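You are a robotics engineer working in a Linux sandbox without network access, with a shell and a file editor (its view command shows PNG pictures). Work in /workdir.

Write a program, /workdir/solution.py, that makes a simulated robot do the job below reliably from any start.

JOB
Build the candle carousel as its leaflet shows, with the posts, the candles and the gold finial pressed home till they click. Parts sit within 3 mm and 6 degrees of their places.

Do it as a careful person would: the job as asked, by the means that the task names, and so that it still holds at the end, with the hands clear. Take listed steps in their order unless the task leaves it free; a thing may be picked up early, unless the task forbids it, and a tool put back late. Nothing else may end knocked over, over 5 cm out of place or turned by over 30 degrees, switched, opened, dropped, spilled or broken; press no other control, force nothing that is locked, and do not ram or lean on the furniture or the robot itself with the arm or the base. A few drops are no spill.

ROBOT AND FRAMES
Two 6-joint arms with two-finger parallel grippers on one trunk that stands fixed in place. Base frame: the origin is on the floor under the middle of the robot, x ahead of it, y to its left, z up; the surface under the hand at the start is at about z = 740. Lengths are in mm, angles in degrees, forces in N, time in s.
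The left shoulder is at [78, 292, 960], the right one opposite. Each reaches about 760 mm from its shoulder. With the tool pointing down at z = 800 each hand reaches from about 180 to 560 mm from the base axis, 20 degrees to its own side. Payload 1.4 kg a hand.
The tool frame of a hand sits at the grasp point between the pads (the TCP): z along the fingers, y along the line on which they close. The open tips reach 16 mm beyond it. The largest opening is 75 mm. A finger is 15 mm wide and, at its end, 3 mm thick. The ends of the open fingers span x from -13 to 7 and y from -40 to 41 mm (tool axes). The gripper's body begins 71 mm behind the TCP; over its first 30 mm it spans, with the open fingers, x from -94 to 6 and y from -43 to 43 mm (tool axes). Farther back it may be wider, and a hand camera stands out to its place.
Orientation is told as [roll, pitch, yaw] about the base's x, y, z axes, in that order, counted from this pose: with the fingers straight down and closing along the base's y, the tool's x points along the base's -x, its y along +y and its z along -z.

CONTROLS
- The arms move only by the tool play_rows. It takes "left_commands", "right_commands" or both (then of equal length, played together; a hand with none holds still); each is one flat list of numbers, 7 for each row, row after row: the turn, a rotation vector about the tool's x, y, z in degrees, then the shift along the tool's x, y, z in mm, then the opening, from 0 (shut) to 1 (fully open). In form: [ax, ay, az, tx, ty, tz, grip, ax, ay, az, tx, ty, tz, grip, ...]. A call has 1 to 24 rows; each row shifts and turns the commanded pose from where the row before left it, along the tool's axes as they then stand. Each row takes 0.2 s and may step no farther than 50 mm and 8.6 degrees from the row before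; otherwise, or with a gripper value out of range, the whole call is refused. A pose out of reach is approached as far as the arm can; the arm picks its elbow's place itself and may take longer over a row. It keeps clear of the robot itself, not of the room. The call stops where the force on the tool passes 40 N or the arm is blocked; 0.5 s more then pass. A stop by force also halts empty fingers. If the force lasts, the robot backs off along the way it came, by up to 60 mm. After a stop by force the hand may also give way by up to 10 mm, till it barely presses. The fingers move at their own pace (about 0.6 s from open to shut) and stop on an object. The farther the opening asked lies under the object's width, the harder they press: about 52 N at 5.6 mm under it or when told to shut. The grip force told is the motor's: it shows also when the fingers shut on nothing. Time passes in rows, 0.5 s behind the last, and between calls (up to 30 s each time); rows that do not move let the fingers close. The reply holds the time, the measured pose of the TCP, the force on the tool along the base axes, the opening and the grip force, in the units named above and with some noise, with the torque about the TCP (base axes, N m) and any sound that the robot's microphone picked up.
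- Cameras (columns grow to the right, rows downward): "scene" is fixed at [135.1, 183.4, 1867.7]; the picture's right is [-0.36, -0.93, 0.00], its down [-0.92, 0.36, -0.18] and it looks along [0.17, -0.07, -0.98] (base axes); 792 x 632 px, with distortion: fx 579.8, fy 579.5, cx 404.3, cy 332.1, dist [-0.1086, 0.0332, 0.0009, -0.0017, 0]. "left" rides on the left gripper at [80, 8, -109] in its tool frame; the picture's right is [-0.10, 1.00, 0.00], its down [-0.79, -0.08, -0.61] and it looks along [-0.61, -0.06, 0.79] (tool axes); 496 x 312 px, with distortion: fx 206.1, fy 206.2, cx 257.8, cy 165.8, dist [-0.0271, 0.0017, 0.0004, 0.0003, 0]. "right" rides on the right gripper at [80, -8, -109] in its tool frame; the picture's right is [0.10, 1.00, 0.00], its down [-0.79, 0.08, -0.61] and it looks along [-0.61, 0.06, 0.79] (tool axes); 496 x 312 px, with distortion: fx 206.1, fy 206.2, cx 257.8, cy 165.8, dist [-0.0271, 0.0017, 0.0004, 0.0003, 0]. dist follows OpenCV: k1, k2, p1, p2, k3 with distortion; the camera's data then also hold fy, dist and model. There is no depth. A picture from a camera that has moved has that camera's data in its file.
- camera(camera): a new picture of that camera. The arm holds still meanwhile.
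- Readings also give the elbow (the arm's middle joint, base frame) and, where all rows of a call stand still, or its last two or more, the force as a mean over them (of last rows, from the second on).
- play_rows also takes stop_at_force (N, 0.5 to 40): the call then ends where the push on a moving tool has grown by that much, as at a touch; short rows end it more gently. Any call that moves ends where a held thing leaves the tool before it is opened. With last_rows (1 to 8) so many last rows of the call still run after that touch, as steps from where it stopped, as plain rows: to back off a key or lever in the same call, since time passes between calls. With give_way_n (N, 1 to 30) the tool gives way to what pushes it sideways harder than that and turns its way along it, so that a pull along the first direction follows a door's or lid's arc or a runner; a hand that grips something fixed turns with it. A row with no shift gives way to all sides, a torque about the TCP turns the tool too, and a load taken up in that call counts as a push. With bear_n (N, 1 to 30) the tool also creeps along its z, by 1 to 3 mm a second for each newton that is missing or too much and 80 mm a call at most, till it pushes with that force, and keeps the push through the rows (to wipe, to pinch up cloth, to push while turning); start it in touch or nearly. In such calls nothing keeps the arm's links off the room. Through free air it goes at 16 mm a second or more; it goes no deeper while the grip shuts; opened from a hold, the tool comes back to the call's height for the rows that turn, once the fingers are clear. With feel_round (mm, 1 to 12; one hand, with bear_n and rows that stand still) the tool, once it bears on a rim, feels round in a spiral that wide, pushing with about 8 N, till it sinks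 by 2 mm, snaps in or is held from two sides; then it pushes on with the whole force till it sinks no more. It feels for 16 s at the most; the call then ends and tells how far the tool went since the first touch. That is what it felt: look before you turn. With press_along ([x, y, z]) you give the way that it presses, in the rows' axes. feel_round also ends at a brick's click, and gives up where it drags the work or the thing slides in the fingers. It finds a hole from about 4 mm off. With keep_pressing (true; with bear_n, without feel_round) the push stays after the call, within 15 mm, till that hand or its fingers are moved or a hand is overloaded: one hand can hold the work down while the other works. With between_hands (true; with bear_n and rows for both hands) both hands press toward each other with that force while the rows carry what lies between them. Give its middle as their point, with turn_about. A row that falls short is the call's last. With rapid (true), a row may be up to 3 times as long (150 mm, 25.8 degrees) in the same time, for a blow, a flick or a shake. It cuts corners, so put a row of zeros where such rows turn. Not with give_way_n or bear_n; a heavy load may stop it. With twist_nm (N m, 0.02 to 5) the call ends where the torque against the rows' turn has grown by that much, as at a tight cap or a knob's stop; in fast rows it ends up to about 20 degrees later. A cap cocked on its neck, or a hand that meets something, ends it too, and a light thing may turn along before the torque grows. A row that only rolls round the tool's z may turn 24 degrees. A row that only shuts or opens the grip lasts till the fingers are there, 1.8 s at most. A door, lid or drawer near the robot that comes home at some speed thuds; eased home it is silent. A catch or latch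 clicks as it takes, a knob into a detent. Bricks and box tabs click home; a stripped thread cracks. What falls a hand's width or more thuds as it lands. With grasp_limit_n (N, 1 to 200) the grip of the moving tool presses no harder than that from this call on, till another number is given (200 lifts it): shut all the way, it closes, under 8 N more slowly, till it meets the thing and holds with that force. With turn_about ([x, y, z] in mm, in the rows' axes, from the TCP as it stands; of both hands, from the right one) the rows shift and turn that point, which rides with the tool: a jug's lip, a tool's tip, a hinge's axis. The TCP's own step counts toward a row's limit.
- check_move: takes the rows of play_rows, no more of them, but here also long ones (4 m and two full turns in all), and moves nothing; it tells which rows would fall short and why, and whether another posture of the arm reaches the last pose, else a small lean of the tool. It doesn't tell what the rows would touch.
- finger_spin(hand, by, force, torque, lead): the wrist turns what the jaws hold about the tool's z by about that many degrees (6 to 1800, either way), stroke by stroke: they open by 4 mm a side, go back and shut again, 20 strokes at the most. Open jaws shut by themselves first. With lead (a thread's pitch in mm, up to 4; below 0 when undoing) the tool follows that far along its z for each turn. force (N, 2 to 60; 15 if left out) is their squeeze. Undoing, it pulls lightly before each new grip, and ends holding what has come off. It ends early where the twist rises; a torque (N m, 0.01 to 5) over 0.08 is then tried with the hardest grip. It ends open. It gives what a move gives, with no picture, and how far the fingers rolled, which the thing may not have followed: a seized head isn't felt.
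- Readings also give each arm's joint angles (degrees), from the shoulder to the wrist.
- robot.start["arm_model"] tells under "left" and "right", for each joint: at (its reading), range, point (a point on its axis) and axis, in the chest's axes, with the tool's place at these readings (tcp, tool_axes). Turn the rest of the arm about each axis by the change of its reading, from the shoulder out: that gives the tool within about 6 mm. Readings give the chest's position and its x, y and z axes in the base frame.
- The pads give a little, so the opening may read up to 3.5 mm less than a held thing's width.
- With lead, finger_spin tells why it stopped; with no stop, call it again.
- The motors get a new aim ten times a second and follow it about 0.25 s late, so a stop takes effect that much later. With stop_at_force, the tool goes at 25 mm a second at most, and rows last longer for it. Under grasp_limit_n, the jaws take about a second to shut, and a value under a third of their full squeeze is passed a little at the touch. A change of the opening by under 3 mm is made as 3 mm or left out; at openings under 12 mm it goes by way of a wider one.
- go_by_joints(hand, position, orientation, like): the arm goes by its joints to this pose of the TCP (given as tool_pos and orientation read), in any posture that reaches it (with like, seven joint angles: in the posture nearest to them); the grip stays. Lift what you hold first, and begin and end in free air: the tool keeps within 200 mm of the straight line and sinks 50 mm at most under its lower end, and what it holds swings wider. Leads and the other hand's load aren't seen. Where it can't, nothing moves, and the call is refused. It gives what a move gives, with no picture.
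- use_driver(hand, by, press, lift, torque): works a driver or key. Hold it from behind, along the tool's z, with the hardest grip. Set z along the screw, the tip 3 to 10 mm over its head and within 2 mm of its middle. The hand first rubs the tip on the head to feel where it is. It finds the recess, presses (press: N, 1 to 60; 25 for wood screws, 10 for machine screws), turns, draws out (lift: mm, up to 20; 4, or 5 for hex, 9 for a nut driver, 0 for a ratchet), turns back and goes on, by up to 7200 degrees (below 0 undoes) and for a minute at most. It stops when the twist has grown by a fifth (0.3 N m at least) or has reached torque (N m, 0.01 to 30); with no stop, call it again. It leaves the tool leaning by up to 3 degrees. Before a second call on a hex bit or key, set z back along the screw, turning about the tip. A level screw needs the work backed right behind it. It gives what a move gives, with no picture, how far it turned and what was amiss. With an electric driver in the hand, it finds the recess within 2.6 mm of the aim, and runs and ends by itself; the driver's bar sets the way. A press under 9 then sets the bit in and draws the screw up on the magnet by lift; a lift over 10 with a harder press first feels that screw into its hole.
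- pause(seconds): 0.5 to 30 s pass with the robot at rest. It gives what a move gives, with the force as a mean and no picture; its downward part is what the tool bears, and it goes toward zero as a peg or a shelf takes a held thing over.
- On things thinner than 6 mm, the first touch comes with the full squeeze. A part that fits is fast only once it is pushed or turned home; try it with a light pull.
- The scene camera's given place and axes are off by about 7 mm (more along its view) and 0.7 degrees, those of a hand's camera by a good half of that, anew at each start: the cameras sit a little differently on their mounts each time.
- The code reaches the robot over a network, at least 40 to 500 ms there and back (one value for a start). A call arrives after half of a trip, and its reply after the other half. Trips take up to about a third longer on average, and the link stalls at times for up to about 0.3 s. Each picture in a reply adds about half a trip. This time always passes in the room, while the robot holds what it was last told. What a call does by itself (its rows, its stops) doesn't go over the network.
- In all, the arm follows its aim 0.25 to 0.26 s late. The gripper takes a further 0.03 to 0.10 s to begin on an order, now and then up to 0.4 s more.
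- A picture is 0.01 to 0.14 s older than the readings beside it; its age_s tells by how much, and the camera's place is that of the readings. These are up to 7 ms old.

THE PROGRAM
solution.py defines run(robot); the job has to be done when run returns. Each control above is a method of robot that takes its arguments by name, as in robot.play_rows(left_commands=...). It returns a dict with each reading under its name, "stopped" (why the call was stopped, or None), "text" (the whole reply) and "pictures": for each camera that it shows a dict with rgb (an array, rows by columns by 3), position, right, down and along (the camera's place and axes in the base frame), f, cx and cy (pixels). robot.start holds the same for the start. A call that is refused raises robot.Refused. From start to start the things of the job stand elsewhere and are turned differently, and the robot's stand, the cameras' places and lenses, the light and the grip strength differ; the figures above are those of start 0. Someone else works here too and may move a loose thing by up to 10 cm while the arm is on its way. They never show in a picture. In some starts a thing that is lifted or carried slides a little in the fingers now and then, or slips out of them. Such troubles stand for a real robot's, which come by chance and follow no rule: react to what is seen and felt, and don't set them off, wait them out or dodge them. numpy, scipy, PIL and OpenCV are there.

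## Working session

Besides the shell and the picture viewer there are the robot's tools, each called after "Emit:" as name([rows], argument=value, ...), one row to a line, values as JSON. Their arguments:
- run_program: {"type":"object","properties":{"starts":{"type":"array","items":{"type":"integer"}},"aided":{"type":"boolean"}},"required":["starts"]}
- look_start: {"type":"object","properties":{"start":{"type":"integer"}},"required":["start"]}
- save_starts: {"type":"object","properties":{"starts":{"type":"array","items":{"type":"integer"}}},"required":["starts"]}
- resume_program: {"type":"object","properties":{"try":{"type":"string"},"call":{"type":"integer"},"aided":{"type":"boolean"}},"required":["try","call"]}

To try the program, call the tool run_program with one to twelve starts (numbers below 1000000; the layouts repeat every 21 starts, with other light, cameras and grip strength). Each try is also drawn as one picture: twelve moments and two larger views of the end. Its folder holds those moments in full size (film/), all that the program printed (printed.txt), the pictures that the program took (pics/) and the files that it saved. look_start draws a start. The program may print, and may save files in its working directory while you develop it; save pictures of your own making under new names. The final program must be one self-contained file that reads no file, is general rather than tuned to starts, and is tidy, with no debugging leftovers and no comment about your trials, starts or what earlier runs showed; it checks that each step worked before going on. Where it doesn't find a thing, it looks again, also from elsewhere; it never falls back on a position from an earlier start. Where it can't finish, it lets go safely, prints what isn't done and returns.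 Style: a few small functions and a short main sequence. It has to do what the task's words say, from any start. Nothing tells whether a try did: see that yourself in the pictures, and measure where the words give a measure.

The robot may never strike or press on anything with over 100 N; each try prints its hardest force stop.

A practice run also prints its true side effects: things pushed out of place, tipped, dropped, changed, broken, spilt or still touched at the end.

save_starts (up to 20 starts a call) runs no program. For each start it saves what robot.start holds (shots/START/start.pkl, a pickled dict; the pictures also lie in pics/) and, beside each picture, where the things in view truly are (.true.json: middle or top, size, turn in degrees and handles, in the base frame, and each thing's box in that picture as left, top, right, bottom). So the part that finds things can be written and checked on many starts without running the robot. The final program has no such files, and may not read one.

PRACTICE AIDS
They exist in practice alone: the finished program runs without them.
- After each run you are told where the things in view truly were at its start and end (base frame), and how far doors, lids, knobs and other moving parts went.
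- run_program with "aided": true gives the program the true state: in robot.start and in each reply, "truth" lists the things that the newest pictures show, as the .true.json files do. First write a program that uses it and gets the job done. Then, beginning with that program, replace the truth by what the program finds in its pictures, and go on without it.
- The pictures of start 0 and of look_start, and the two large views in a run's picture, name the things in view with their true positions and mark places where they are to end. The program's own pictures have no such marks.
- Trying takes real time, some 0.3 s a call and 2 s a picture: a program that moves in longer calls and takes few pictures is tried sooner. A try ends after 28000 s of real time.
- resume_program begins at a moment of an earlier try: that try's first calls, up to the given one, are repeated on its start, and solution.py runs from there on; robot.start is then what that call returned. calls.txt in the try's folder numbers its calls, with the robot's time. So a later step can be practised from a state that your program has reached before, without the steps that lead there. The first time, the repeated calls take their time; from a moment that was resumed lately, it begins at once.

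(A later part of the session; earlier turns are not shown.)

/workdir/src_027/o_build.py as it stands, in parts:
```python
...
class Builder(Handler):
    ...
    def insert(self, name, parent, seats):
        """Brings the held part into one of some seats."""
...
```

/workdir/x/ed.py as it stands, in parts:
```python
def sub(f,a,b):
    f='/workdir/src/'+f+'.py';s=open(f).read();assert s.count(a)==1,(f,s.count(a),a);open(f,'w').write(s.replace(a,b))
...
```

```bash
cd /workdir; grep -n "TROUBLE\|ASTRAY\|!!\|SLIP\|MISS" runs/027_start215/log.txt | sed 's/  */ /g' | cut -c1-170; grep -n "^[a-z]" runs/027_start215/log.txt | grep -v TROUBLE | cut -c1-60 | tr '\n' '|'
```

```text
166: MISS [5.19 2.09 9.44] tilt 1.6 F [5. 4. 7.] t 311.3 
197: MISS [ 6.39 4.07 21.85] tilt 2.1 F [5. 2. 1.] t 342.6 
228: MISS [ 2.5 3.81 18.76] tilt 1.1 F [2. 2. 0.] t 373.4 
255: MISS [4.56 2.18 9.82] tilt 1.3 F [-1. 6. 6.] t 405.5 
288: MISS [ 8.75 2.39 10. ] tilt 2.1 F [-1. 6. 6.] t 442.5 
291:TROUBLE the tree did not go into its seat 
317: MISS [ 1.59 -0.97 8.33] tilt 0.7 F [-2. 2. 6.] t 478.9 
372: MISS [ 0.82 0.68 10.61] tilt 0.3 F [1. 1. 8.] t 565.1 
420: MISS [ 1.46 0.93 10.37] tilt 0.5 F [2. 2. 8.] t 634.8 
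545: MISS [ 0.85 -0.11 8.19] tilt 0.4 F [-4. -2. 10.] t 871.5 
601: ASTRAY stopped in row 1 (left hand): the force on the tool passed its limit at 46 N (the readings are from after the stop); the commanded pose is now the measured on
603:TROUBLE the fingers did not close on the bridge 
616: ASTRAY stopped in row 1 (left hand): the force on the tool passed its limit at 50 N (the readings are from after the stop); the commanded pose is now the measured on
618:TROUBLE the fingers did not close on the bridge 
660: MISS [ 2.46 -1.01 21.49] tilt 0.7 yaw -0.1 F [ 2. -1. 1.] t 1082.3 
745:TROUBLE the finial is not where it was 
757:TROUBLE the finial is not where it was 
811: MISS [ 5.86 -0.42 1.63] tilt 1.2 F [-2. 3. -1.] t 1456.3 
50:turntable 110 left 20 t 67.3|79:toadstool 1 111 left 46 t 128.9|109:toadstool 2 106 right 50 t 183.1|138:tree 96 left 46 t 254.7|346:post 2 111 right 25 t 513.1|390:post 1 110 right 25 t 591.5|444:candle 4 107 right 25 t 669.4|475:candle 3 96 left 60 t 719.8|503:candle 3 regrip left 25|516:candle 2 109 right 33 t 816.8|564:candle 1 109 right 33 t 897.8|591:bridge 107 left 35 t 945.0|607:bridge 102 left 42 t 986.7|623:bridge 99 left 46 t 1023.1|677:fan 90 right 35 t 1109.9|711:finial 104 left 56 t 1192.2|742:finial 79 left 70 t 1293.6|754:finial 71 left 70 t 1329.1|766:finial 67 left 62 t 1374.7|767:relay (np.float64(98.16295371000336), 'left', 115) [366.|784:finial 95 left 45 t 1408.6|
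```

```bash
cd /workdir && wc -l src/* && grep -n "berth = min(berth, narrow" -B8 -A8 src/i_room.py
```

```text
    81 src/a_geom.py
   103 src/b_shape.py
    83 src/c_parts.py
   159 src/d_vision.py
    61 src/e_fit.py
    69 src/f_kin.py
   220 src/g_world.py
   164 src/h_arm.py
   134 src/i_room.py
   229 src/j_plan.py
   200 src/k_find.py
   185 src/l_shop.py
   151 src/m_work.py
   176 src/n_seat.py
   245 src/o_build.py
  2260 total
101-        Near a and b the way may be as narrow as it is there, but one that soon widens is preferred."""
102-        ends = [(T[:3, 3], self.clearance(T, hand, load)) for T in (a, b)]
103-        stops = np.array(self.exits(a, hand, load) + self.exits(b, hand, load)[::-1])
104-
105-        def passable(q, berth, wide):
106-            T = self.world.tool_at(self.side, q)
107-            for place, narrow in ends:
108-                way = np.linalg.norm(T[:3, 3] - place)
109:                berth = min(berth, narrow - 3 + max(0.15 * max(0, way - 60), min(0.25 * way, max(0, wide - narrow + 3))))
110-            return self.clearance(T, hand, load) >= berth
111-
112-        def joined(i, j, demand):
113-            shares = np.linspace(0, 1, int(stride(stops[i], stops[j]) / 12) + 3)[1:-1]
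114-            return all(passable(stops[i] + share * (stops[j] - stops[i]), *demand)
115-                       for share in sorted(shares, key=lambda share: share * 7.3 % 1))
116-
117-        demands = [(28, 20), (15, 15)] * bool(stride(stops[0], stops[-1]) > 150) + DEMANDS
```

```bash
cd /workdir && cat final.py mk.py x/main.py x/lint.py x/l.sh; ls runs | tail -30
```

```text
import glob,ast
src=''.join(open(f).read() for f in sorted(glob.glob('/workdir/src/*.py')))+'\n\n'+open('/workdir/x/main.py').read()
lines=src.split('\n');out=[]
for l in lines:
    if l.endswith('#D'): continue
    if l=='' and len(out)>1 and out[-1]=='' and out[-2]=='': continue
    out.append(l)
src='\n'.join(out)
import re
src=re.sub(r'\n\n\n(    (def|@) )',r'\n\n\1',src)
ast.parse(src);open('/workdir/solution.py','w').write(src)
print(len(out),'lines; long:',[i+1 for i,l in enumerate(src.split('\n')) if len(l)>120])
import sys,json,subprocess,glob
# mk.py runfile [start ...]: builds solution.py with the aids; TRUTH from the saved start of that layout
args=sys.argv[1:];extra=['x/aid.py']
if len(args)>1:
    th={}
    for s in (int(args[1])%21,int(args[1])%21+21):
        for f in glob.glob(f'shots/{s}/pics/000_*.true.json'):
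            for t in json.load(open(f))['things']: th[(t['name'],tuple(t['centre']))]={k:t[k] for k in('name','centre','yaw','tilt')}
    open('x/_truth.py','w').write('TRUTH='+repr(list(th.values()))+'\n');extra.append('x/_truth.py');print(len(th),'things')
subprocess.run(['python3','build.py']+extra+[args[0]])
def run(robot):
    builder = Builder(robot)
    builder.build()
    builder.review()
    builder.build()
    builder.clear_hands()
    left = [name for names, _, _ in builder.open_steps() for name in names]
    print(f"Not done: {', '.join(left)}." if left else "The carousel is built.")
import ast,builtins,collections
src=open('/workdir/solution.py').read();tree=ast.parse(src)
loads=collections.Counter(n.id for n in ast.walk(tree) if isinstance(n,ast.Name) and isinstance(n.ctx,ast.Load))
attrs=collections.Counter(n.attr for n in ast.walk(tree) if isinstance(n,ast.Attribute) and isinstance(n.ctx,ast.Load))
top=set()
for n in tree.body:
    if isinstance(n,(ast.FunctionDef,ast.ClassDef)): top.add(n.name)
    elif isinstance(n,(ast.Import,ast.ImportFrom)): top|={a.asname or a.name for a in n.names}
    else: top|={m.id for m in ast.walk(n) if isinstance(m,ast.Name) and isinstance(m.ctx,ast.Store)}
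print('unused top',[t for t in top if not loads[t]])
for c in tree.body:
    if isinstance(c,ast.ClassDef): print(c.name,'unused methods',[f.name for f in c.body if isinstance(f,ast.FunctionDef) and not attrs[f.name] and f.name!='__init__']) if any(isinstance(f,ast.FunctionDef) and not attrs[f.name] and f.name!='__init__' for f in c.body) else 0
print('attrs never read',{n.attr for n in ast.walk(tree) if isinstance(n,ast.Attribute) and isinstance(n.ctx,ast.Store) and not attrs[n.attr]})
fs=[f for n in tree.body for f in ([n] if isinstance(n,ast.FunctionDef) else n.body if isinstance(n,ast.ClassDef) else []) if isinstance(f,ast.FunctionDef)]
for f in fs:
    st={m.id for m in ast.walk(f) if isinstance(m,ast.Name) and isinstance(m.ctx,ast.Store)}|{a.arg for a in ast.walk(f) if isinstance(a,ast.arg)}|{m.name for m in ast.walk(f) if isinstance(m,(ast.FunctionDef,ast.ExceptHandler)) and m is not f and m.name}
    ld={m.id for m in ast.walk(f) if isinstance(m,ast.Name) and isinstance(m.ctx,ast.Load)}
    un=st-ld-{'_','self'};ud=ld-st-top-set(dir(builtins))
    if un or ud: print(f.name,'unused',un,'undefined',ud)
print(len(fs),'functions; longest',sorted(((f.end_lineno-f.lineno+1,f.name) for f in fs),reverse=True)[:8])
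#!/bin/bash
# l.sh RUN [from [to]] : compact log (line numbers of the raw log)
sed -n "${2:-1},${3:-\$}p" runs/$1*/log.txt | sed 's/  */ /g; s/toadstool/toad/g; s/turntable/tt/g; s/\[ /[/g; s/candle /c/g; s/ \]/]/g' | grep -v "${X:-^ travel\|^ miss\|^ creep\|^ grasp\|^ width\|^ lifted}" | cut -c1-${W:-170}
024_start205
024_start206
024_start208
024_start210
024_start212
024_start214
024_start215
024_start217
024_start218
024_start220
025_start11
025_start3
026_start204
026_start205
026_start206
026_start208
026_start218
026_start38
027_start19
027_start205
027_start206
027_start21
027_start212
027_start214
027_start215
027_start218
027_start25
027_start26
027_start59
027_start62
```

```bash
cd /workdir && python3 - <<'E'
import sys;sys.path.insert(0,'x')
from ed import *
sub('i_room',"""                berth = min(berth, narrow - 3 + max(0.15 * max(0, way - 60), min(0.25 * way, max(0, wide - narrow + 3))))
""","""                widening = max(0.15 * max(0, way - 60), min(0.25 * way, max(0, wide - narrow + 3)))
                berth = min(berth, narrow - 3 + widening)
""")
E
cat x/ed.py; python3 final.py && python3 x/lint.py
```

```text
def sub(f,a,b):
    f='/workdir/src/'+f+'.py';s=open(f).read();assert s.count(a)==1,(f,s.count(a),a);open(f,'w').write(s.replace(a,b))
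def between(f,a,b,new):
    f='/workdir/src/'+f+'.py';s=open(f).read();i=s.index(a);j=s.index(b,i) if b else len(s);open(f,'w').write(s[:i]+new+s[j:])
2232 lines; long: []
unused top []
attrs never read set()
196 functions; longest [(47, 'search'), (38, 'route'), (36, 'fit_outline'), (30, 'borders'), (27, 'cast'), (25, '__init__'), (24, 'spin_turntable'), (24, '__init__')]
```

```bash
cd /workdir && cat src/h_arm.py src/l_shop.py
```

```text
# ---------------------------------------------------------------- moving an arm

def eased(length, step):
    """The shares of a way for rows of about this step, slowing down at the end."""
    count = int(length / step) + 1
    return np.r_[1:count, count - np.array([0.4, 0.1, 0] if length > 10 * count else [0])] / count


class Arm:
    """Moves one arm to true poses, making up for the friction, backlash and softness of its joints."""

    def __init__(self, robot, world, side):
        self.robot, self.world, self.side = robot, world, side
        self.motors = inverse(tool_reading(robot.start, side))
        self.slack, self.way = np.zeros(6), np.zeros(6)
        self.lag = np.c_[FRICTION, np.zeros((6, 2))]
        self.doubt = np.array([np.diag([0.2 * f, 0.1 * DEG, 0.25 * DEG]) ** 2 for f in FRICTION])
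        self.opening = self.width = 75.0
        self.reply, self.aim, self.clicked = robot.start, tool_reading(robot.start, side), False
        self.take_stand()

    def pose(self):
        return self.world.pose(self.side)

    def take_stand(self):
        """Makes the pose that the arm is in its aim, unless the robot refuses that."""
        reading = tool_reading(self.reply, self.side)
        with suppress(self.robot.Refused):
            self.note(self.robot.go_by_joints(hand=self.side, position=list(self.reply[self.side + "_tool_pos"]),
                                              orientation=list(self.reply[self.side + "_orientation"])))
            self.aim, self.way = reading, np.zeros(6)
        if self.reply["stopped"]:
            self.aim = tool_reading(self.reply, self.side)

    def track(self, motors):
        self.slack = np.clip(self.slack - (motors - self.motors), -BACKLASH, BACKLASH)
        self.motors = motors

    def read(self, tool):
        self.track(inverse(tool))
        self.world.arm_moved(self.side, self.motors + self.slack)

    def listen(self, reply):
        self.clicked |= any(sound in line for line in reply["text"].splitlines() if line.startswith("heard")
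                            for sound in ("snap", "click"))
        return reply

    def note(self, reply):
        self.reply, self.width = self.listen(reply), reply[self.side + "_opening"]
        self.read(tool_reading(reply, self.side))
        self.world.hands[self.side] = hand_shape(self.side, round(self.width * 4) / 4)

    def play(self, aims):
        """Sends the tool's aim through these poses, a row for each."""
        rows = []
        for aim in aims:
            start, change = self.aim, gap(self.aim, aim)
            count = int(max(np.linalg.norm(change[:3]) / 49, np.linalg.norm(change[3:]) / (8.4 * DEG))) + 1
            for share in np.arange(1, count + 1) / count:
                step, self.aim = inv(self.aim) @ nudged(start, change * share), nudged(start, change * share)
                rows += [*(turn_of(step[:3, :3]) / DEG), *step[:3, 3], self.opening / 75]
        for first in range(0, len(rows), 7 * 24):
            commands = [float(v) for v in rows[first:first + 7 * 24]]
            self.note(self.robot.play_rows(**{self.side + "_commands": commands}))
            astray = self.reply["stopped"] or "out of reach" in self.reply["text"]
            if astray:
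                break
        reply = self.reply
        if astray:
            log('   ASTRAY', reply["stopped"], heard(reply))  #D
            self.take_stand()
        return reply

    def grip(self, opening):
        self.opening = opening
        return self.play([self.aim])

    def lag_rates(self, q):
        """What the joints' lag behind their aim depends on: way of motion, a constant, and the weight they bear."""
        return np.c_[self.way, np.ones(6), leverage(q)]

    def follow(self, path, forces=None, point=np.zeros(3), rest=1):
        """Moves the joints through a path of angles, exerting these forces at a point of the tool's frame."""
        links, slack, aims = self.motors + self.slack, self.slack, []
        self.way = np.zeros(6)
        for number, q in enumerate(path):
            moving = np.abs(q - links) > 0.1 * DEG
            self.way, links = np.where(moving, np.sign(q - links), self.way), np.where(moving, q, links)
            aim = q + np.where(self.way, self.way * BACKLASH, -slack) + (self.lag * self.lag_rates(q)).sum(1)
            if forces is not None:
                aim += deflection(q, forces[number], point)
            aims.append(forward(np.clip(aim, JOINT_RANGE[0] + DEG, JOINT_RANGE[1] - DEG)))
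            self.track(links - np.where(self.way, -self.way * BACKLASH, slack))
        return self.play(aims + aims[-1:] * rest)

    def creep(self, joint, angle):
        """Turns one joint slowly by a small angle, while friction holds the others."""
        aim, start = inverse(self.aim) - 0.4 * self.way * self.lag[:, 0], self.motors + self.slack
        self.way = np.eye(6)[joint] * np.sign(angle)
        ends = start + self.way * BACKLASH + (self.lag * self.lag_rates(start)).sum(1)
        first, aims = min(1, 0.11 * DEG / abs(angle)), []
        for share in (0, 0.5, 0.8, 1, 1):
            aim[joint] = ends[joint] + angle * (first + share * (1 - first))
            aims.append(forward(aim))
        return self.play(aims)

    def relax(self):
        """Stops pushing on whatever the hand touches."""
        self.follow([self.motors + self.slack])

    def learn_lag(self):
        """Learns from how far the joints stayed behind their aim after a free move."""
        rates = self.lag_rates(self.motors)
        surprise = inverse(self.aim) - self.motors - (self.lag * rates).sum(1)
        for joint in np.flatnonzero((self.way != 0) & (np.abs(surprise) < 1.2 * DEG)):
            self.doubt[joint] += np.eye(3) * (0.015 * DEG) ** 2
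            shared = self.doubt[joint] @ rates[joint]
            gain = shared / (rates[joint] @ shared + (0.2 * DEG) ** 2)
            self.lag[joint] += gain * surprise[joint]
            self.doubt[joint] -= np.outer(gain, shared)

    def line(self, goal, step):
        """Joint angles on the straight way to a pose."""
        here, end = self.pose(), self.world.solve(self.side, goal)
        return [self.world.solve(self.side, nudged(here, gap(here, goal) * share))
                for share in eased(stride(self.motors, end), step)]

    def move(self, goal, step):
        """A straight move through free air."""
        reply = self.follow(self.line(goal, step))
        self.learn_lag()
        return reply

    def settle(self, goal):
        """Corrects the tool's place, aiming beyond the goal where the arm stays short. Gives the mm that are left."""
        beyond = np.zeros(3)
        for count in range(4):
            off = gap(self.pose(), goal)[:3]
            left = np.abs(off @ goal[:3, :3]).max()
            log('   grasp err', off)  #D
            if left < 2.2 or count == 3:
                return left
            beyond = np.clip(beyond + 0.6 * off * (count > 0), -7, 7)
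            self.move(pose(beyond) @ goal, 10)

    def glide(self, stops, step):
        """A move through free air by way of some sets of joint angles."""
        reply = self.follow([p + share * (q - p) for p, q in zip([self.motors, *stops], stops)
                             for share in eased(stride(p, q), step)])
        self.learn_lag()
        return reply

    def picture(self):
        """A picture from the hand's camera, taken at rest."""
        for _ in range(3):
            data = self.listen(self.robot.camera(camera=self.side))["pictures"][self.side]
            picture = Picture(data, self.world.tints[self.side])
            before = forward(self.motors)
            self.read(pose(-SHOULDERS[self.side]) @ picture.stated @ inv(self.world.stated_mount[self.side]))
            if np.linalg.norm(gap(before, forward(self.motors)) * doubts(1, 200 / DEG, 200 / DEG)) < 1.2:
                break
        return picture


# ---------------------------------------------------------------- looking round

class Trouble(Exception):
    """A step did not go as planned."""


THINGS = BIG + ["toadstool 1", "toadstool 2", "tree", "finial", "post 1", "post 2",
                "candle 1", "candle 2", "candle 3", "candle 4"]
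# Places on the table at which a hand's camera is pointed in turn, to cover all that the arms can reach.
LOOKOUTS = [(440, 230), (480, -200), (400, 450), (330, 30), (560, 40), (330, -400), (570, 400), (570, -380), (260, 280)]
SAFE_HEIGHT = TABLE + 190


class Shop:
    """The robot at the table, with what it knows."""

    def __init__(self, robot):
        self.robot, self.world = robot, World(robot.start)
        self.arms = {side: Arm(robot, self.world, side) for side in SIDES}
        self.parked, self.hands_seen, self.clicked, self.last_seen, self.tried = set(), set(), set(), {}, Counter()

    def travel(self, side, T, floor=TABLE, step=36.0):
        """Takes a hand and what it holds to pose T, round everything else."""
        world, arm = self.world, self.arms[side]
        held = world.children(side)
        load = carry(world.relative(side, held[0]), world.shape(held[0]).skin[::3]) if held else ()
        room = Room(world, side, max(T[0, 3], arm.pose()[0, 3]) + 35, floor)
        way = room.route(arm.pose(), T, hand_shape(side, round(max(arm.opening, arm.width))), load)
        if way is None:
            raise Trouble(f"the {side} hand has no free way")
        self.parked.discard(side)
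        reply = arm.glide(way, step)
        log('   travel', side, len(way), 'err', gap(T, arm.pose())[:3], 't', reply['t'], heard(reply))  #D
        if reply["stopped"] or np.linalg.norm(gap(T, arm.pose())[:3]) > 25:
            arm.take_stand()
            raise Trouble(f"the {side} hand did not arrive")

    def try_travel(self, side, T):
        with suppress(Trouble):
            self.travel(side, T)
            return True
        return False

    def back_off(self, side):
        """Draws a hand away from the work: straight up if it holds a part, else the roomiest way."""
        arm, held = self.arms[side], self.world.children(side)
        T, hand = arm.pose(), self.world.hands[side]
        room = Room(self.world, side, T[0, 3] + 35)
        ways = [(0, rise_from(held[0])), (0, 20)] if held else [(65, 0), (35, 35), (0, 60), (0, 35), (30, 0)]
        ends = [lifted(T @ pose([0, 0, -back]), up) for back, up in ways]
        narrows = [min(room.clearance(nudged(T, gap(T, X) * share), hand) for share in (0.3, 0.6, 1)) for X in ends]
        if max(narrows) > -50:
            arm.move(ends[np.argmax(np.minimum(narrows, 0 if held else 30))], step=12)

    def park(self, *sides):
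        for side in sides:
            if side not in self.parked:
                bearing = (105 if side == "left" else -105) * DEG
                self.travel(side, pose(SHOULDERS[side] + rz(bearing) @ [290, 0, 75], facing(bearing, 15 * DEG)))
                self.parked.add(side)

    def use(self, side):
        """Clears the table for one arm."""
        self.park(*(other for other in SIDES if other != side))
        return self.arms[side]

    def view(self, point, distance, floor=TABLE):
        """Points one hand's camera at a place from about this distance. Gives that hand's side."""
        options = []
        for side in (side for side in SIDES if not self.world.children(side)):
            room, hand = Room(self.world, side, 0, floor), hand_shape(side, 75)
            bearing = np.arctan2(*(point - SHOULDERS[side])[1::-1])
            for tilt, aside, farther in product((0, 12, 25, 40), (0, -25, 25, -50, 50), (1, 1.2, 1.5)):
                R, ray = (facing(bearing + aside * DEG, angle * DEG) for angle in (tilt, tilt + 20))
                T = pose(point - farther * distance * ray[:, 2] - R @ self.world.stated_mount[side][:3, 3], R)
                cost = abs(tilt - 20) + abs(aside) / 2 + 100 * farther + np.linalg.norm(point - SHOULDERS[side]) / 5
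                options.append((cost, room, hand, T))
        for _, room, hand, T in sorted(options, key=lambda option: option[0]):
            if room.reserve(T)[1] > 8 and room.clearance(T, hand) > 22:
                self.use(room.side).opening = 75
                self.travel(room.side, T, floor)
                return room.side
        raise Trouble("no hand can look there")

    def picture(self, side):
        """A picture from a hand's camera, or with side "scene" from the fixed one."""
        if side == "scene":
            return Picture(self.robot.camera(camera=side)["pictures"][side], self.world.tints[side])
        picture, state = self.arms[side].picture(), (side, round(self.arms[side].width / 12))
        if state not in self.hands_seen:
            self.hands_seen.add(state)
            self.world.observe(picture, side + " camera", side)
        return picture

    def look(self, side, *names, spins=()):
        """Brings the poses of some things up to date. Gives, for those in view, the share that was found.

        spins tells which of them may have turned on the spot, and by how many degrees."""
        world, picture, camera, shares = self.world, self.picture(side), side + " camera", {}
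        out, before = [], freeze(self)  #D
        for name in names:
            e, e2 = world.relative(camera, name), world.relative(world.parent[name], name)  #D
            if world.parent[name] == side and kind(name) in LONG:
                world.follow_slide(picture, camera, name)
            shares[name] = world.observe(picture, camera, name)
            if name in spins and find_spin(world, picture, camera, name, spins[name]):
                shares[name] = world.observe(picture, camera, name)
            if shares[name] is not None: out.append(f'{name} {shares[name]:.2f} ' + '%.1f/%.1f' % tuple(np.linalg.norm(carry(a, world.shape(name).middle) - carry(b, world.shape(name).middle)) for a, b in ((e, world.relative(camera, name)), (e2, world.relative(world.parent[name], name)))))  #D
        snap(self, side, 'look', before=before, names=names, spins=spins); log('   look', len(LOG) - 1, ', '.join(out))  #D
        return {name: share for name, share in shares.items() if share is not None}

    def follow_up(self, picture, camera, name):
        """Looks for a thing that does not show as expected: it may have turned on the spot, or moved.

        A mounted part is given up only where a hand's camera shows what it sat on, and the seat empty."""
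        world, parent, nearby = self.world, self.world.parent[name], camera != "scene camera"
        if kind(name) in FIGURES and parent == "turntable" and nearby:
            find_spin(world, picture, camera, parent, 180)
        elif name == "fan":
            find_spin(world, picture, camera, name, 23)
        found = world.observe(picture, camera, name)
        if found is None or found >= (0.25 if parent else FOUND):
            return
        if "base" in world.chain(parent):
            gone = found < 0.15 and (world.observe(picture, camera, parent) or 0) >= FOUND
        else:
            gone = not search(world, picture, camera, name) and found < 0.2 and not parent
        if gone and nearby and not world.children(name):
            self.lose(name)

    def survey(self, side):
        """Checks everything that a camera shows, and looks for what is missing or has moved."""
        world, picture, camera = self.world, self.picture(side), side + " camera"
        before = freeze(self)  #D
        shares = {name: world.observe(picture, camera, name) for name in self.known()}
        log('   survey', side, len(LOG), ', '.join(f'{n} {f:.2f}' for n, f in shares.items() if f is not None))  #D
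        for name, found in shares.items():
            if found is not None and found < FOUND and world.parent[name] not in SIDES and name not in self.clicked:
                self.follow_up(picture, camera, name)
        for name in self.missing():
            search(world, picture, camera, name)
        if side == "scene" and "base" in world.parent and set(world.children("base")) <= {"turntable"}:
            find_spin(world, picture, camera, "base", 90)
            world.observe(picture, camera, "base")
        snap(self, side, 'survey', before=before)  #D

    def known(self):
        """The things whose places are known, each after what it stands on."""
        names = [name for name in THINGS if name in self.world.parent]
        return sorted(names, key=lambda name: len(self.world.chain(name)))

    def missing(self):
        return [name for name in THINGS if name not in self.world.parent]

    def lose(self, name):
        self.last_seen[name] = self.world.pose(name)[:2, 3]
        self.world.forget(name)

    def find_missing(self, first=()):
        """Looks from one place after the other until everything is found."""
        for point in [*(self.last_seen[name] for name in self.missing() if name in self.last_seen), *first, *LOOKOUTS]:
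            if self.missing():
                with suppress(Trouble):
                    self.survey(self.view(np.r_[point, TABLE], 340, SAFE_HEIGHT))

    def take_stock(self):
        self.survey("scene")
        self.park(*SIDES)
        for name in self.world.children(None):
            self.lose(name)
        self.world.reset("scene camera", SCENE_DOUBT)
        self.survey("scene")
        for point in LOOKOUTS[:2]:
            self.survey(self.view(np.r_[point, TABLE], 340, SAFE_HEIGHT))
        self.find_missing([self.world.pose("block")[:2, 3]] if "block" in self.world.parent else [])

    def inspect(self, name):
        """Looks closely at a thing that does not simply stand on the table, to be sure how it lies."""
        side = self.view(carry(self.world.pose(name), self.world.shape(name).middle), 200)
        self.lose(name)
        self.survey(side)
        if name not in self.world.parent:
            raise Trouble(f"the {name} is not where it was")
```

```bash
cd /workdir && cat src/m_work.py src/n_seat.py
```

```text
# ---------------------------------------------------------------- handling parts

class Handler(Shop):
    """Takes parts and puts them down."""

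    def landmarks(self, name, foot=None):
        """The other things on the same foot as this one, or on a given foot; candles only beside what is not red."""
        foot, red = foot or self.world.chain(name)[-1], kind(name) in ("candle", "toadstool")
        return [other for other in self.known() if other != name and self.world.chain(other)[-1] == foot
                and (kind(other) != "candle" or other in self.clicked and not red)]

    def held(self):
        """The part in the fingers, if any."""
        for side, arm in self.arms.items():
            for name in self.world.children(side):
                if arm.width > PARTS[kind(name)].width - 4.5:
                    return name
                print(f"the {name} slipped out of the fingers")
                log('SLIPPED', name, arm.pose()[:3, 3], heard(arm.reply))  #D
                self.lose(name)
        return None

    def reach_for(self, name, side, T):
        """Brings the open fingers round a part, to pose T as the part stands now."""
        world, arm = self.world, self.use(side)
        arm.opening, on_part = PARTS[kind(name)].width + GAPE, inv(world.pose(name)) @ T
        if arm.width > arm.opening + 8:
            arm.grip(arm.opening)
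        room, hand = Room(world, side, T[0, 3] + 35), hand_shape(side, arm.opening)
        stands = [room.within_reach(lifted(T @ pose([0, 0, -back]), up))
                  for back, up in ((90, 0), (50, 40), (0, 75), (65, 0), (0, 50), (0, 35))]
        stands = (X for X in sorted(stands, key=lambda X: -min(room.clearance(X, hand), 15))
                  if room.route(X, T, hand) is not None and room.route(arm.pose(), X, hand) is not None)
        self.travel(side, next(stands, lifted(T, LIFT)))
        shares = self.look(side, *self.landmarks(name), name, spins={"fan": 23})
        if shares.get(name, max(shares.values(), default=0)) < (GLIMPSED if world.parent[name] else FOUND):
            raise Trouble(f"the {name} is not where it was")
        self.travel(side, world.pose(name) @ on_part, step=15)
        if self.look(side, *self.landmarks(name), name).get(name, 1) < 0.2:
            raise Trouble(f"the {name} is not between the fingers")
        if arm.settle(world.pose(name) @ on_part) > 6:
            raise Trouble(f"the fingers did not get round the {name}")

    def hold_as(self, name, side, middle, R, doubt=0.0):
        """Takes a part to be gripped at a point of the tool's frame, with its axes R known to within doubt degrees."""
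        up = PARTS[kind(name)].height * R[:, 2]
        self.world.put(name, side, pose(middle * [1, 0, 1] - up, R), doubts(0))
        self.world.loosen(name, np.r_[0.7, 0.3, 0.7, np.hypot([0.5, 1.2, 0.5], doubt) * DEG], up)

    def close_on(self, name, side):
        """Shuts the fingers, which centres the part between them and lays it flat against them.

        Tells by how many degrees it lay askew."""
        arm, part = self.arms[side], PARTS[kind(name)]
        arm.grip(0)
        log('   width', arm.width, arm.reply[side + '_grip_force'], heard(arm.reply))  #D
        if not -4 < arm.width - part.width < 2.5:
            arm.grip(part.width + GAPE)
            raise Trouble(f"the fingers did not close on the {name}")
        L, flat = self.world.relative(side, name), np.array([1, 0, 1])
        R = swing(L[:3, 2], unit(L[:3, 2] * flat)) @ L[:3, :3]
        if name == "bridge":
            R = swing(R[:, 0], unit(R[:, 0] * flat)) @ R
        self.hold_as(name, side, carry(L, part.height * UP), R)
        self.world.handled.add(name)
        return abs(np.arcsin(L[1, 2])) / DEG

    def find_hold(self, name, pitches=(0, -15, 15, -30, 30)):
        """Tries the ways in which a part can have turned in the fingers, and keeps the one that a picture shows."""
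        world, side, options = self.world, self.world.parent[name], []
        picture, camera, L = self.picture(side), side + " camera", world.relative(side, name)
        middle, across = carry(L, PARTS[kind(name)].height * UP), np.cross([0, 1, 0], L[:3, 2])
        for pitch, skew in product(pitches, (0, -15, 15, -30, 30)):
            way = middle, ry(pitch * DEG) @ turn(skew * DEG * across) @ L[:3, :3], 5 * bool(skew)
            self.hold_as(name, side, *way)
            world.allow_slip(name)
            fit = world.fit(picture, camera, name)
            options.append(((fit[3] if fit else 0) - 0.003 * (abs(pitch) + abs(skew)), way))
        score, way = max(options, key=lambda option: option[0])
        log('   find hold', '%.2f' % score, '%.2f' % options[0][0], turn_of(way[1] @ L[:3, :3].T) / DEG)  #D
        self.hold_as(name, side, *(way if score > 0.3 else options[0][1]))
        world.allow_slip(name)
        if name == "fan":
            find_spin(world, picture, camera, name, 23)
        if (world.observe(picture, camera, name) or 0) < GLIMPSED:
            raise Trouble(f"the {name} sits badly in the fingers")

    def check_grip(self, name):
        if self.held() != name:
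            raise Trouble(f"the {name} is lost")

    def check_hold(self, name, *others, spins=()):
        """Makes sure that a part is still in the fingers and finds how it sits there. Gives the others' shares."""
        self.check_grip(name)
        shares = self.look(self.world.parent[name], *others, name, spins=spins)
        if shares.pop(name, 1) < FOUND:
            self.find_hold(name)
        return shares

    def take(self, name, grip):
        self.tried[name, grip.side, grip.lean] += 1
        self.reach_for(name, grip.side, grip.pick)
        askew, arm = self.close_on(name, grip.side), self.arms[grip.side]
        clear = self.world.pose(name)[2, 3] + lift_for(name)
        arm.move(lifted(arm.pose(), lift_for(name)), step=10)
        log('   lifted', arm.width, 'askew %.0f' % askew, heard(arm.reply))  #D
        self.check_grip(name)
        if askew > 7:
            self.find_hold(name, pitches=[0])
        self.check_hold(name, spins={"fan": 23})
        log('   in hand', D(gap(self.world.anchor[name], self.world.relative(grip.side, name))))  #D
        if (short := clear - self.world.pose(name)[2, 3]) > 10:
            arm.move(lifted(arm.pose(), short), step=10)
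            self.check_hold(name)

    def let_go(self, name, side, parent, local, deviations):
        """Opens the fingers on a part that now rests at a pose in its parent, and draws the hand back."""
        self.arms[side].relax()
        self.arms[side].grip(PARTS[kind(name)].width + GAPE)
        self.world.put(name, parent, local, deviations)
        self.back_off(side)

    def carrying(self, name, S, T):
        """The tool's pose, turned as near to T as can be, that gives the held part the place and the axis of S."""
        L = self.world.relative(self.world.parent[name], name)
        R = T[:3, :3] @ L[:3, :3]
        R = swing(R[:, 2], S[:3, 2]) @ R
        if name == "bridge":
            R = swing(R[:, 0], S[:3, 0] * np.sign(S[:3, 0] @ R[:, 0])) @ R
        return pose(S[:3, 3], R) @ inv(L)

    def set_down(self, name, poses):
        """Puts the held part on the table, in the first of these poses that the hand can give it."""
        side = self.world.parent[name]
        arm = self.arms[side]
        for P in poses:
            T = placing(self.world, name, P, 25)[1]
            if T is not None and self.try_travel(side, lifted(T, 25)):
                break
        else:
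            raise Trouble(f"there is no place for the {name}")
        with suppress(Trouble):
            self.check_hold(name)
        self.check_grip(name)
        arm.follow(arm.line(lifted(self.carrying(name, P, T), -3), 4))
        here = self.world.pose(name)
        rest = pose(np.r_[here[:2, 3], P[2, 3]], swing(here[:3, 2], P[:3, 2]) @ here[:3, :3])
        self.let_go(name, side, None, rest, doubts([4, 4, 0.4], 0.2 if P[2, 2] > 0.7 else 2, 5))
        self.look(side, name)


# ---------------------------------------------------------------- seating a part

# The spots that are tried in turn round the place where a seat seems to be: away from the arm, and to its left.
TRIES = [(0, 0), (0, 0), (-2.2, 0), (2.2, 0), (0, 0)]
CREEP_SCATTER = {0: 0.1 * DEG, 2: 0.2 * DEG, 3: 0.22 * DEG, 4: 0.14 * DEG, 5: 0.14 * DEG}
DIP = np.eye(6)[1]


class Seating:
    """Brings the held part into one seat."""

    def __init__(self, handler, name, parent, seat):
        self.handler, self.world, self.name, self.parent, self.seat = handler, handler.world, name, parent, seat
        self.side, self.part = handler.world.parent[name], PARTS[kind(name)]
        self.arm, self.shift, self.stance = handler.arms[self.side], np.zeros(3), None

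    def target(self, height):
        return pose(self.shift) @ self.world.pose(self.parent) @ pose(self.seat + height * UP)

    def goal(self, height):
        return self.handler.carrying(self.name, self.target(height), self.stance)

    def off(self):
        """Where the part's foot is from its seat."""
        return self.world.relative(self.parent, self.name)[:3, 3] - self.seat

    def say(self, tag):  #D
        w, r = self.world, self.arm.reply; L = w.relative(self.parent, self.name)  #D
        log('   ', tag, self.off() @ w.pose(self.parent)[:3, :3].T @ rz(self.arm.motors[0]), 'tilt %.1f' % (np.hypot(*L[:2, 2]) / DEG), 'yaw %.1f' % (np.arctan(L[1, 0] / L[0, 0]) / DEG) if self.name == 'bridge' else '', 'F', np.round(r.get(self.side + '_mean force', r[self.side + '_contact_force'])), 't', r['t'], heard(r))  #D

    def look(self, spin=0):
        """Looks at the part and at the carousel. Gives the number of the carousel's parts that showed."""
        spins = {"turntable": spin} if spin and kind(self.name) in FIGURES else ()
        shares = self.handler.check_hold(self.name, *self.handler.landmarks(self.name, "base"), spins=spins)
        shown = [share >= FOUND for name, share in shares.items() if kind(name) not in FIGURES]
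        if shown and not any(shown):
            raise Trouble("the base is not where it was")
        return sum(shown)

    def approach(self):
        """Brings the part above its seat; by way of a look from farther back if it hides the carousel from there."""
        above = lifted(self.stance, self.part.travel + 22)
        back = pose(80 * unit(above[:3, :3] @ self.world.stated_mount[self.side][:3, 3] * [1, 1, 0])) @ above
        self.handler.travel(self.side, above)
        self.arm.take_stand()
        shown = self.look(spin=60)
        if shown < (2 if self.world.children("base") else 1) and self.handler.try_travel(self.side, back):
            shown += self.look()
            self.handler.travel(self.side, above)
            self.look()
        if not shown:
            raise Trouble("the base does not show")

    def landing(self, q, rim):
        """By how much the part misses at a rim, and leans, if the shoulder alone lowers it from joint angles q;
        and the angle that the shoulder has to go for each mm."""
        marks = np.array([(*socket, 0) for socket in SOCKETS] if self.name == "bridge" else [(0, 0, 0)])
        seat, L = inv(self.target(rim)), self.world.relative(self.side, self.name)
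        now, lower = (seat @ self.world.tool_at(self.side, q + angle * DIP) @ L for angle in (0, 0.01))
        fall = now[2, 3] - lower[2, 3]
        there = nudged(now, gap(now, lower) * now[2, 3] / fall)
        return np.r_[(carry(there, marks) - np.sign(now[0, 0]) * marks)[:, :2].ravel(), 15 * there[:2, 2]], 0.01 / fall

    def miss(self, rim):
        """By how many mm the part would miss at a rim if it were lowered from where it is."""
        miss = self.landing(self.arm.motors + self.arm.slack, rim)[0]
        return np.hypot(miss[:-2:2], miss[1:-2:2]).max()

    def line_up(self, rim):
        """Corrects the aim with one joint at a time. Tells whether there was anything to correct."""
        for count in range(5):
            q, options = self.arm.motors + self.arm.slack, []
            miss = self.landing(q, rim)[0]
            log('      miss', miss, 'z %.1f' % self.off()[2])  #D
            if self.miss(rim) < self.part.aim or self.off()[2] < rim + 2:
                return count > 0
            for joint, scatter in CREEP_SCATTER.items():
                rate = (self.landing(q + np.eye(6)[joint] * 1e-3, rim)[0] - miss) * 1e3
                angle = np.clip(-rate @ miss / (rate @ rate), -DEG, DEG)
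                options.append((np.sum((miss + rate * angle) ** 2) + rate @ rate * scatter ** 2, joint, angle))
            log('      creep', min(options)[1] + 1, '%.2f' % (min(options)[2] / DEG))  #D
            self.arm.creep(*min(options)[1:])
        return True

    def hover(self, rim, above):
        """Holds the part some way above a rim, so that the shoulder alone can lower it in. Tells whether it does."""
        q = self.world.solve(self.side, self.goal(rim))
        q -= above * self.landing(q, rim)[1] * DIP
        if margin(q) < 1.5:
            return False
        self.arm.move(self.world.tool_at(self.side, q), step=6)
        self.say('hover')  #D
        self.look(spin=20)
        if self.miss(rim) < 9 and self.line_up(rim):
            self.look()
            self.line_up(rim)
        return self.miss(rim) < 2.5 * self.part.aim

    def sink(self, height, enough, step):
        """Lowers the part, with a light push if need be. Tells whether it got down far enough."""
        for beyond in (0, 7):
            self.arm.follow(self.arm.line(self.goal(height - beyond), step))
            self.say('sink')  #D
            self.handler.check_grip(self.name)
            if self.off()[2] < enough:
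                return True
        return False

    def enter(self, rim):
        """Lowers the part past the rim and down to its seat. Tells whether it got there."""
        arm, loose = self.arm, 5 if self.part.clicks else 2.5
        arm.creep(1, (self.off()[2] - rim + 2.5) * self.landing(arm.motors, rim)[1])
        self.say('drop')  #D
        if not (self.sink(rim - 7.5, rim - 4.5, 2) and self.sink(-2.5, loose, 4)) or arm.clicked:
            return arm.clicked
        arm.relax()
        self.world.loosen(self.side + " play", 2 * PLAY)
        self.look()
        self.say('in')  #D
        return arm.clicked or np.hypot(*self.off()[:2]) < 5 and self.off()[2] < loose + 1.5

    def thread(self, stance, spot):
        """One try to get the part into its seat, with the tool turned about as in this stance."""
        arm, planned, self.stance = self.arm, self.target(0)[:3, 3], stance
        self.approach()
        if np.linalg.norm(self.target(0)[:3, 3] - planned) > 10:
            log('   seat moved', self.target(0)[:3, 3] - planned)  #D
            return False
        if self.name == "bridge":
            arm.move(self.goal(self.part.travel + 8), step=6)
            self.look()
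        rim, above = (17, 10) if self.name == "bridge" else (self.part.travel, 6)
        self.shift = rz(arm.motors[0]) @ [*spot, 0]
        if self.hover(rim, above) and self.enter(rim):
            return True
        self.say('MISS')  #D
        arm.move(lifted(arm.pose(), max(self.part.travel + 16 - self.off()[2], 5)), step=6)
        self.look(spin=60)
        return False

    def press(self):
        """Pushes the part down, harder and harder, till it clicks."""
        arm = self.arm
        q, foot, level = arm.motors + arm.slack, self.world.relative(self.side, self.name)[:3, 3], self.off()[2]
        for newtons in (8, 15, 22, 28, 34, 40, 45, 50):
            if arm.clicked:
                break
            reply = arm.follow([q] * 2, [push(q, newtons - 3), push(q, newtons)], foot, 2)
            self.say(f'press {newtons}')  #D
            if reply["stopped"] or self.off()[2] < min(level, 0) - 5 - 0.35 * newtons or np.hypot(*self.off()[:2]) > 16:
                break

    def release(self):
        """Lets go, and checks that the part stays in its seat."""
        world, name, parent = self.world, self.name, self.parent
        R = world.relative(parent, name)[:3, :3]
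        home, spin = pose(self.seat, swing(R[:, 2], UP) @ R), 0.5 if name == "bridge" else 5
        if self.arm.clicked and self.part.clicks:
            self.handler.clicked.add(name)
        self.handler.let_go(name, self.side, parent, home, doubts([0.8, 0.8, 2.5], 1.5, spin))
        spins = {name: 60} if name == "turntable" else ()
        shares = self.handler.look(self.side, *self.handler.landmarks(name), name, spins=spins)
        off, seen = gap(world.anchor[name], world.relative(parent, name)), shares.get(name, 0) >= GLIMPSED
        log('   seated', name, D(off), 'clicked', self.arm.clicked, seen)  #D
        if self.arm.clicked or seen and np.hypot(*off[:2]) < 4 and off[2] < min(self.part.travel - 3, 8):
            firm = self.arm.clicked or not self.part.clicks
            home = nudged(world.anchor[name], off * [0, 0, not firm, 0, 0, 1])
            world.put(name, parent, home, doubts(0.35, 0.5, spin / 2))
        elif seen:
            world.put(name, None, world.pose(name), doubts(1, 1, spin))
            raise Trouble(f"the {name} does not sit right")
        else:
            self.handler.lose(name)
            raise Trouble(f"the {name} does not show in its seat")
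```

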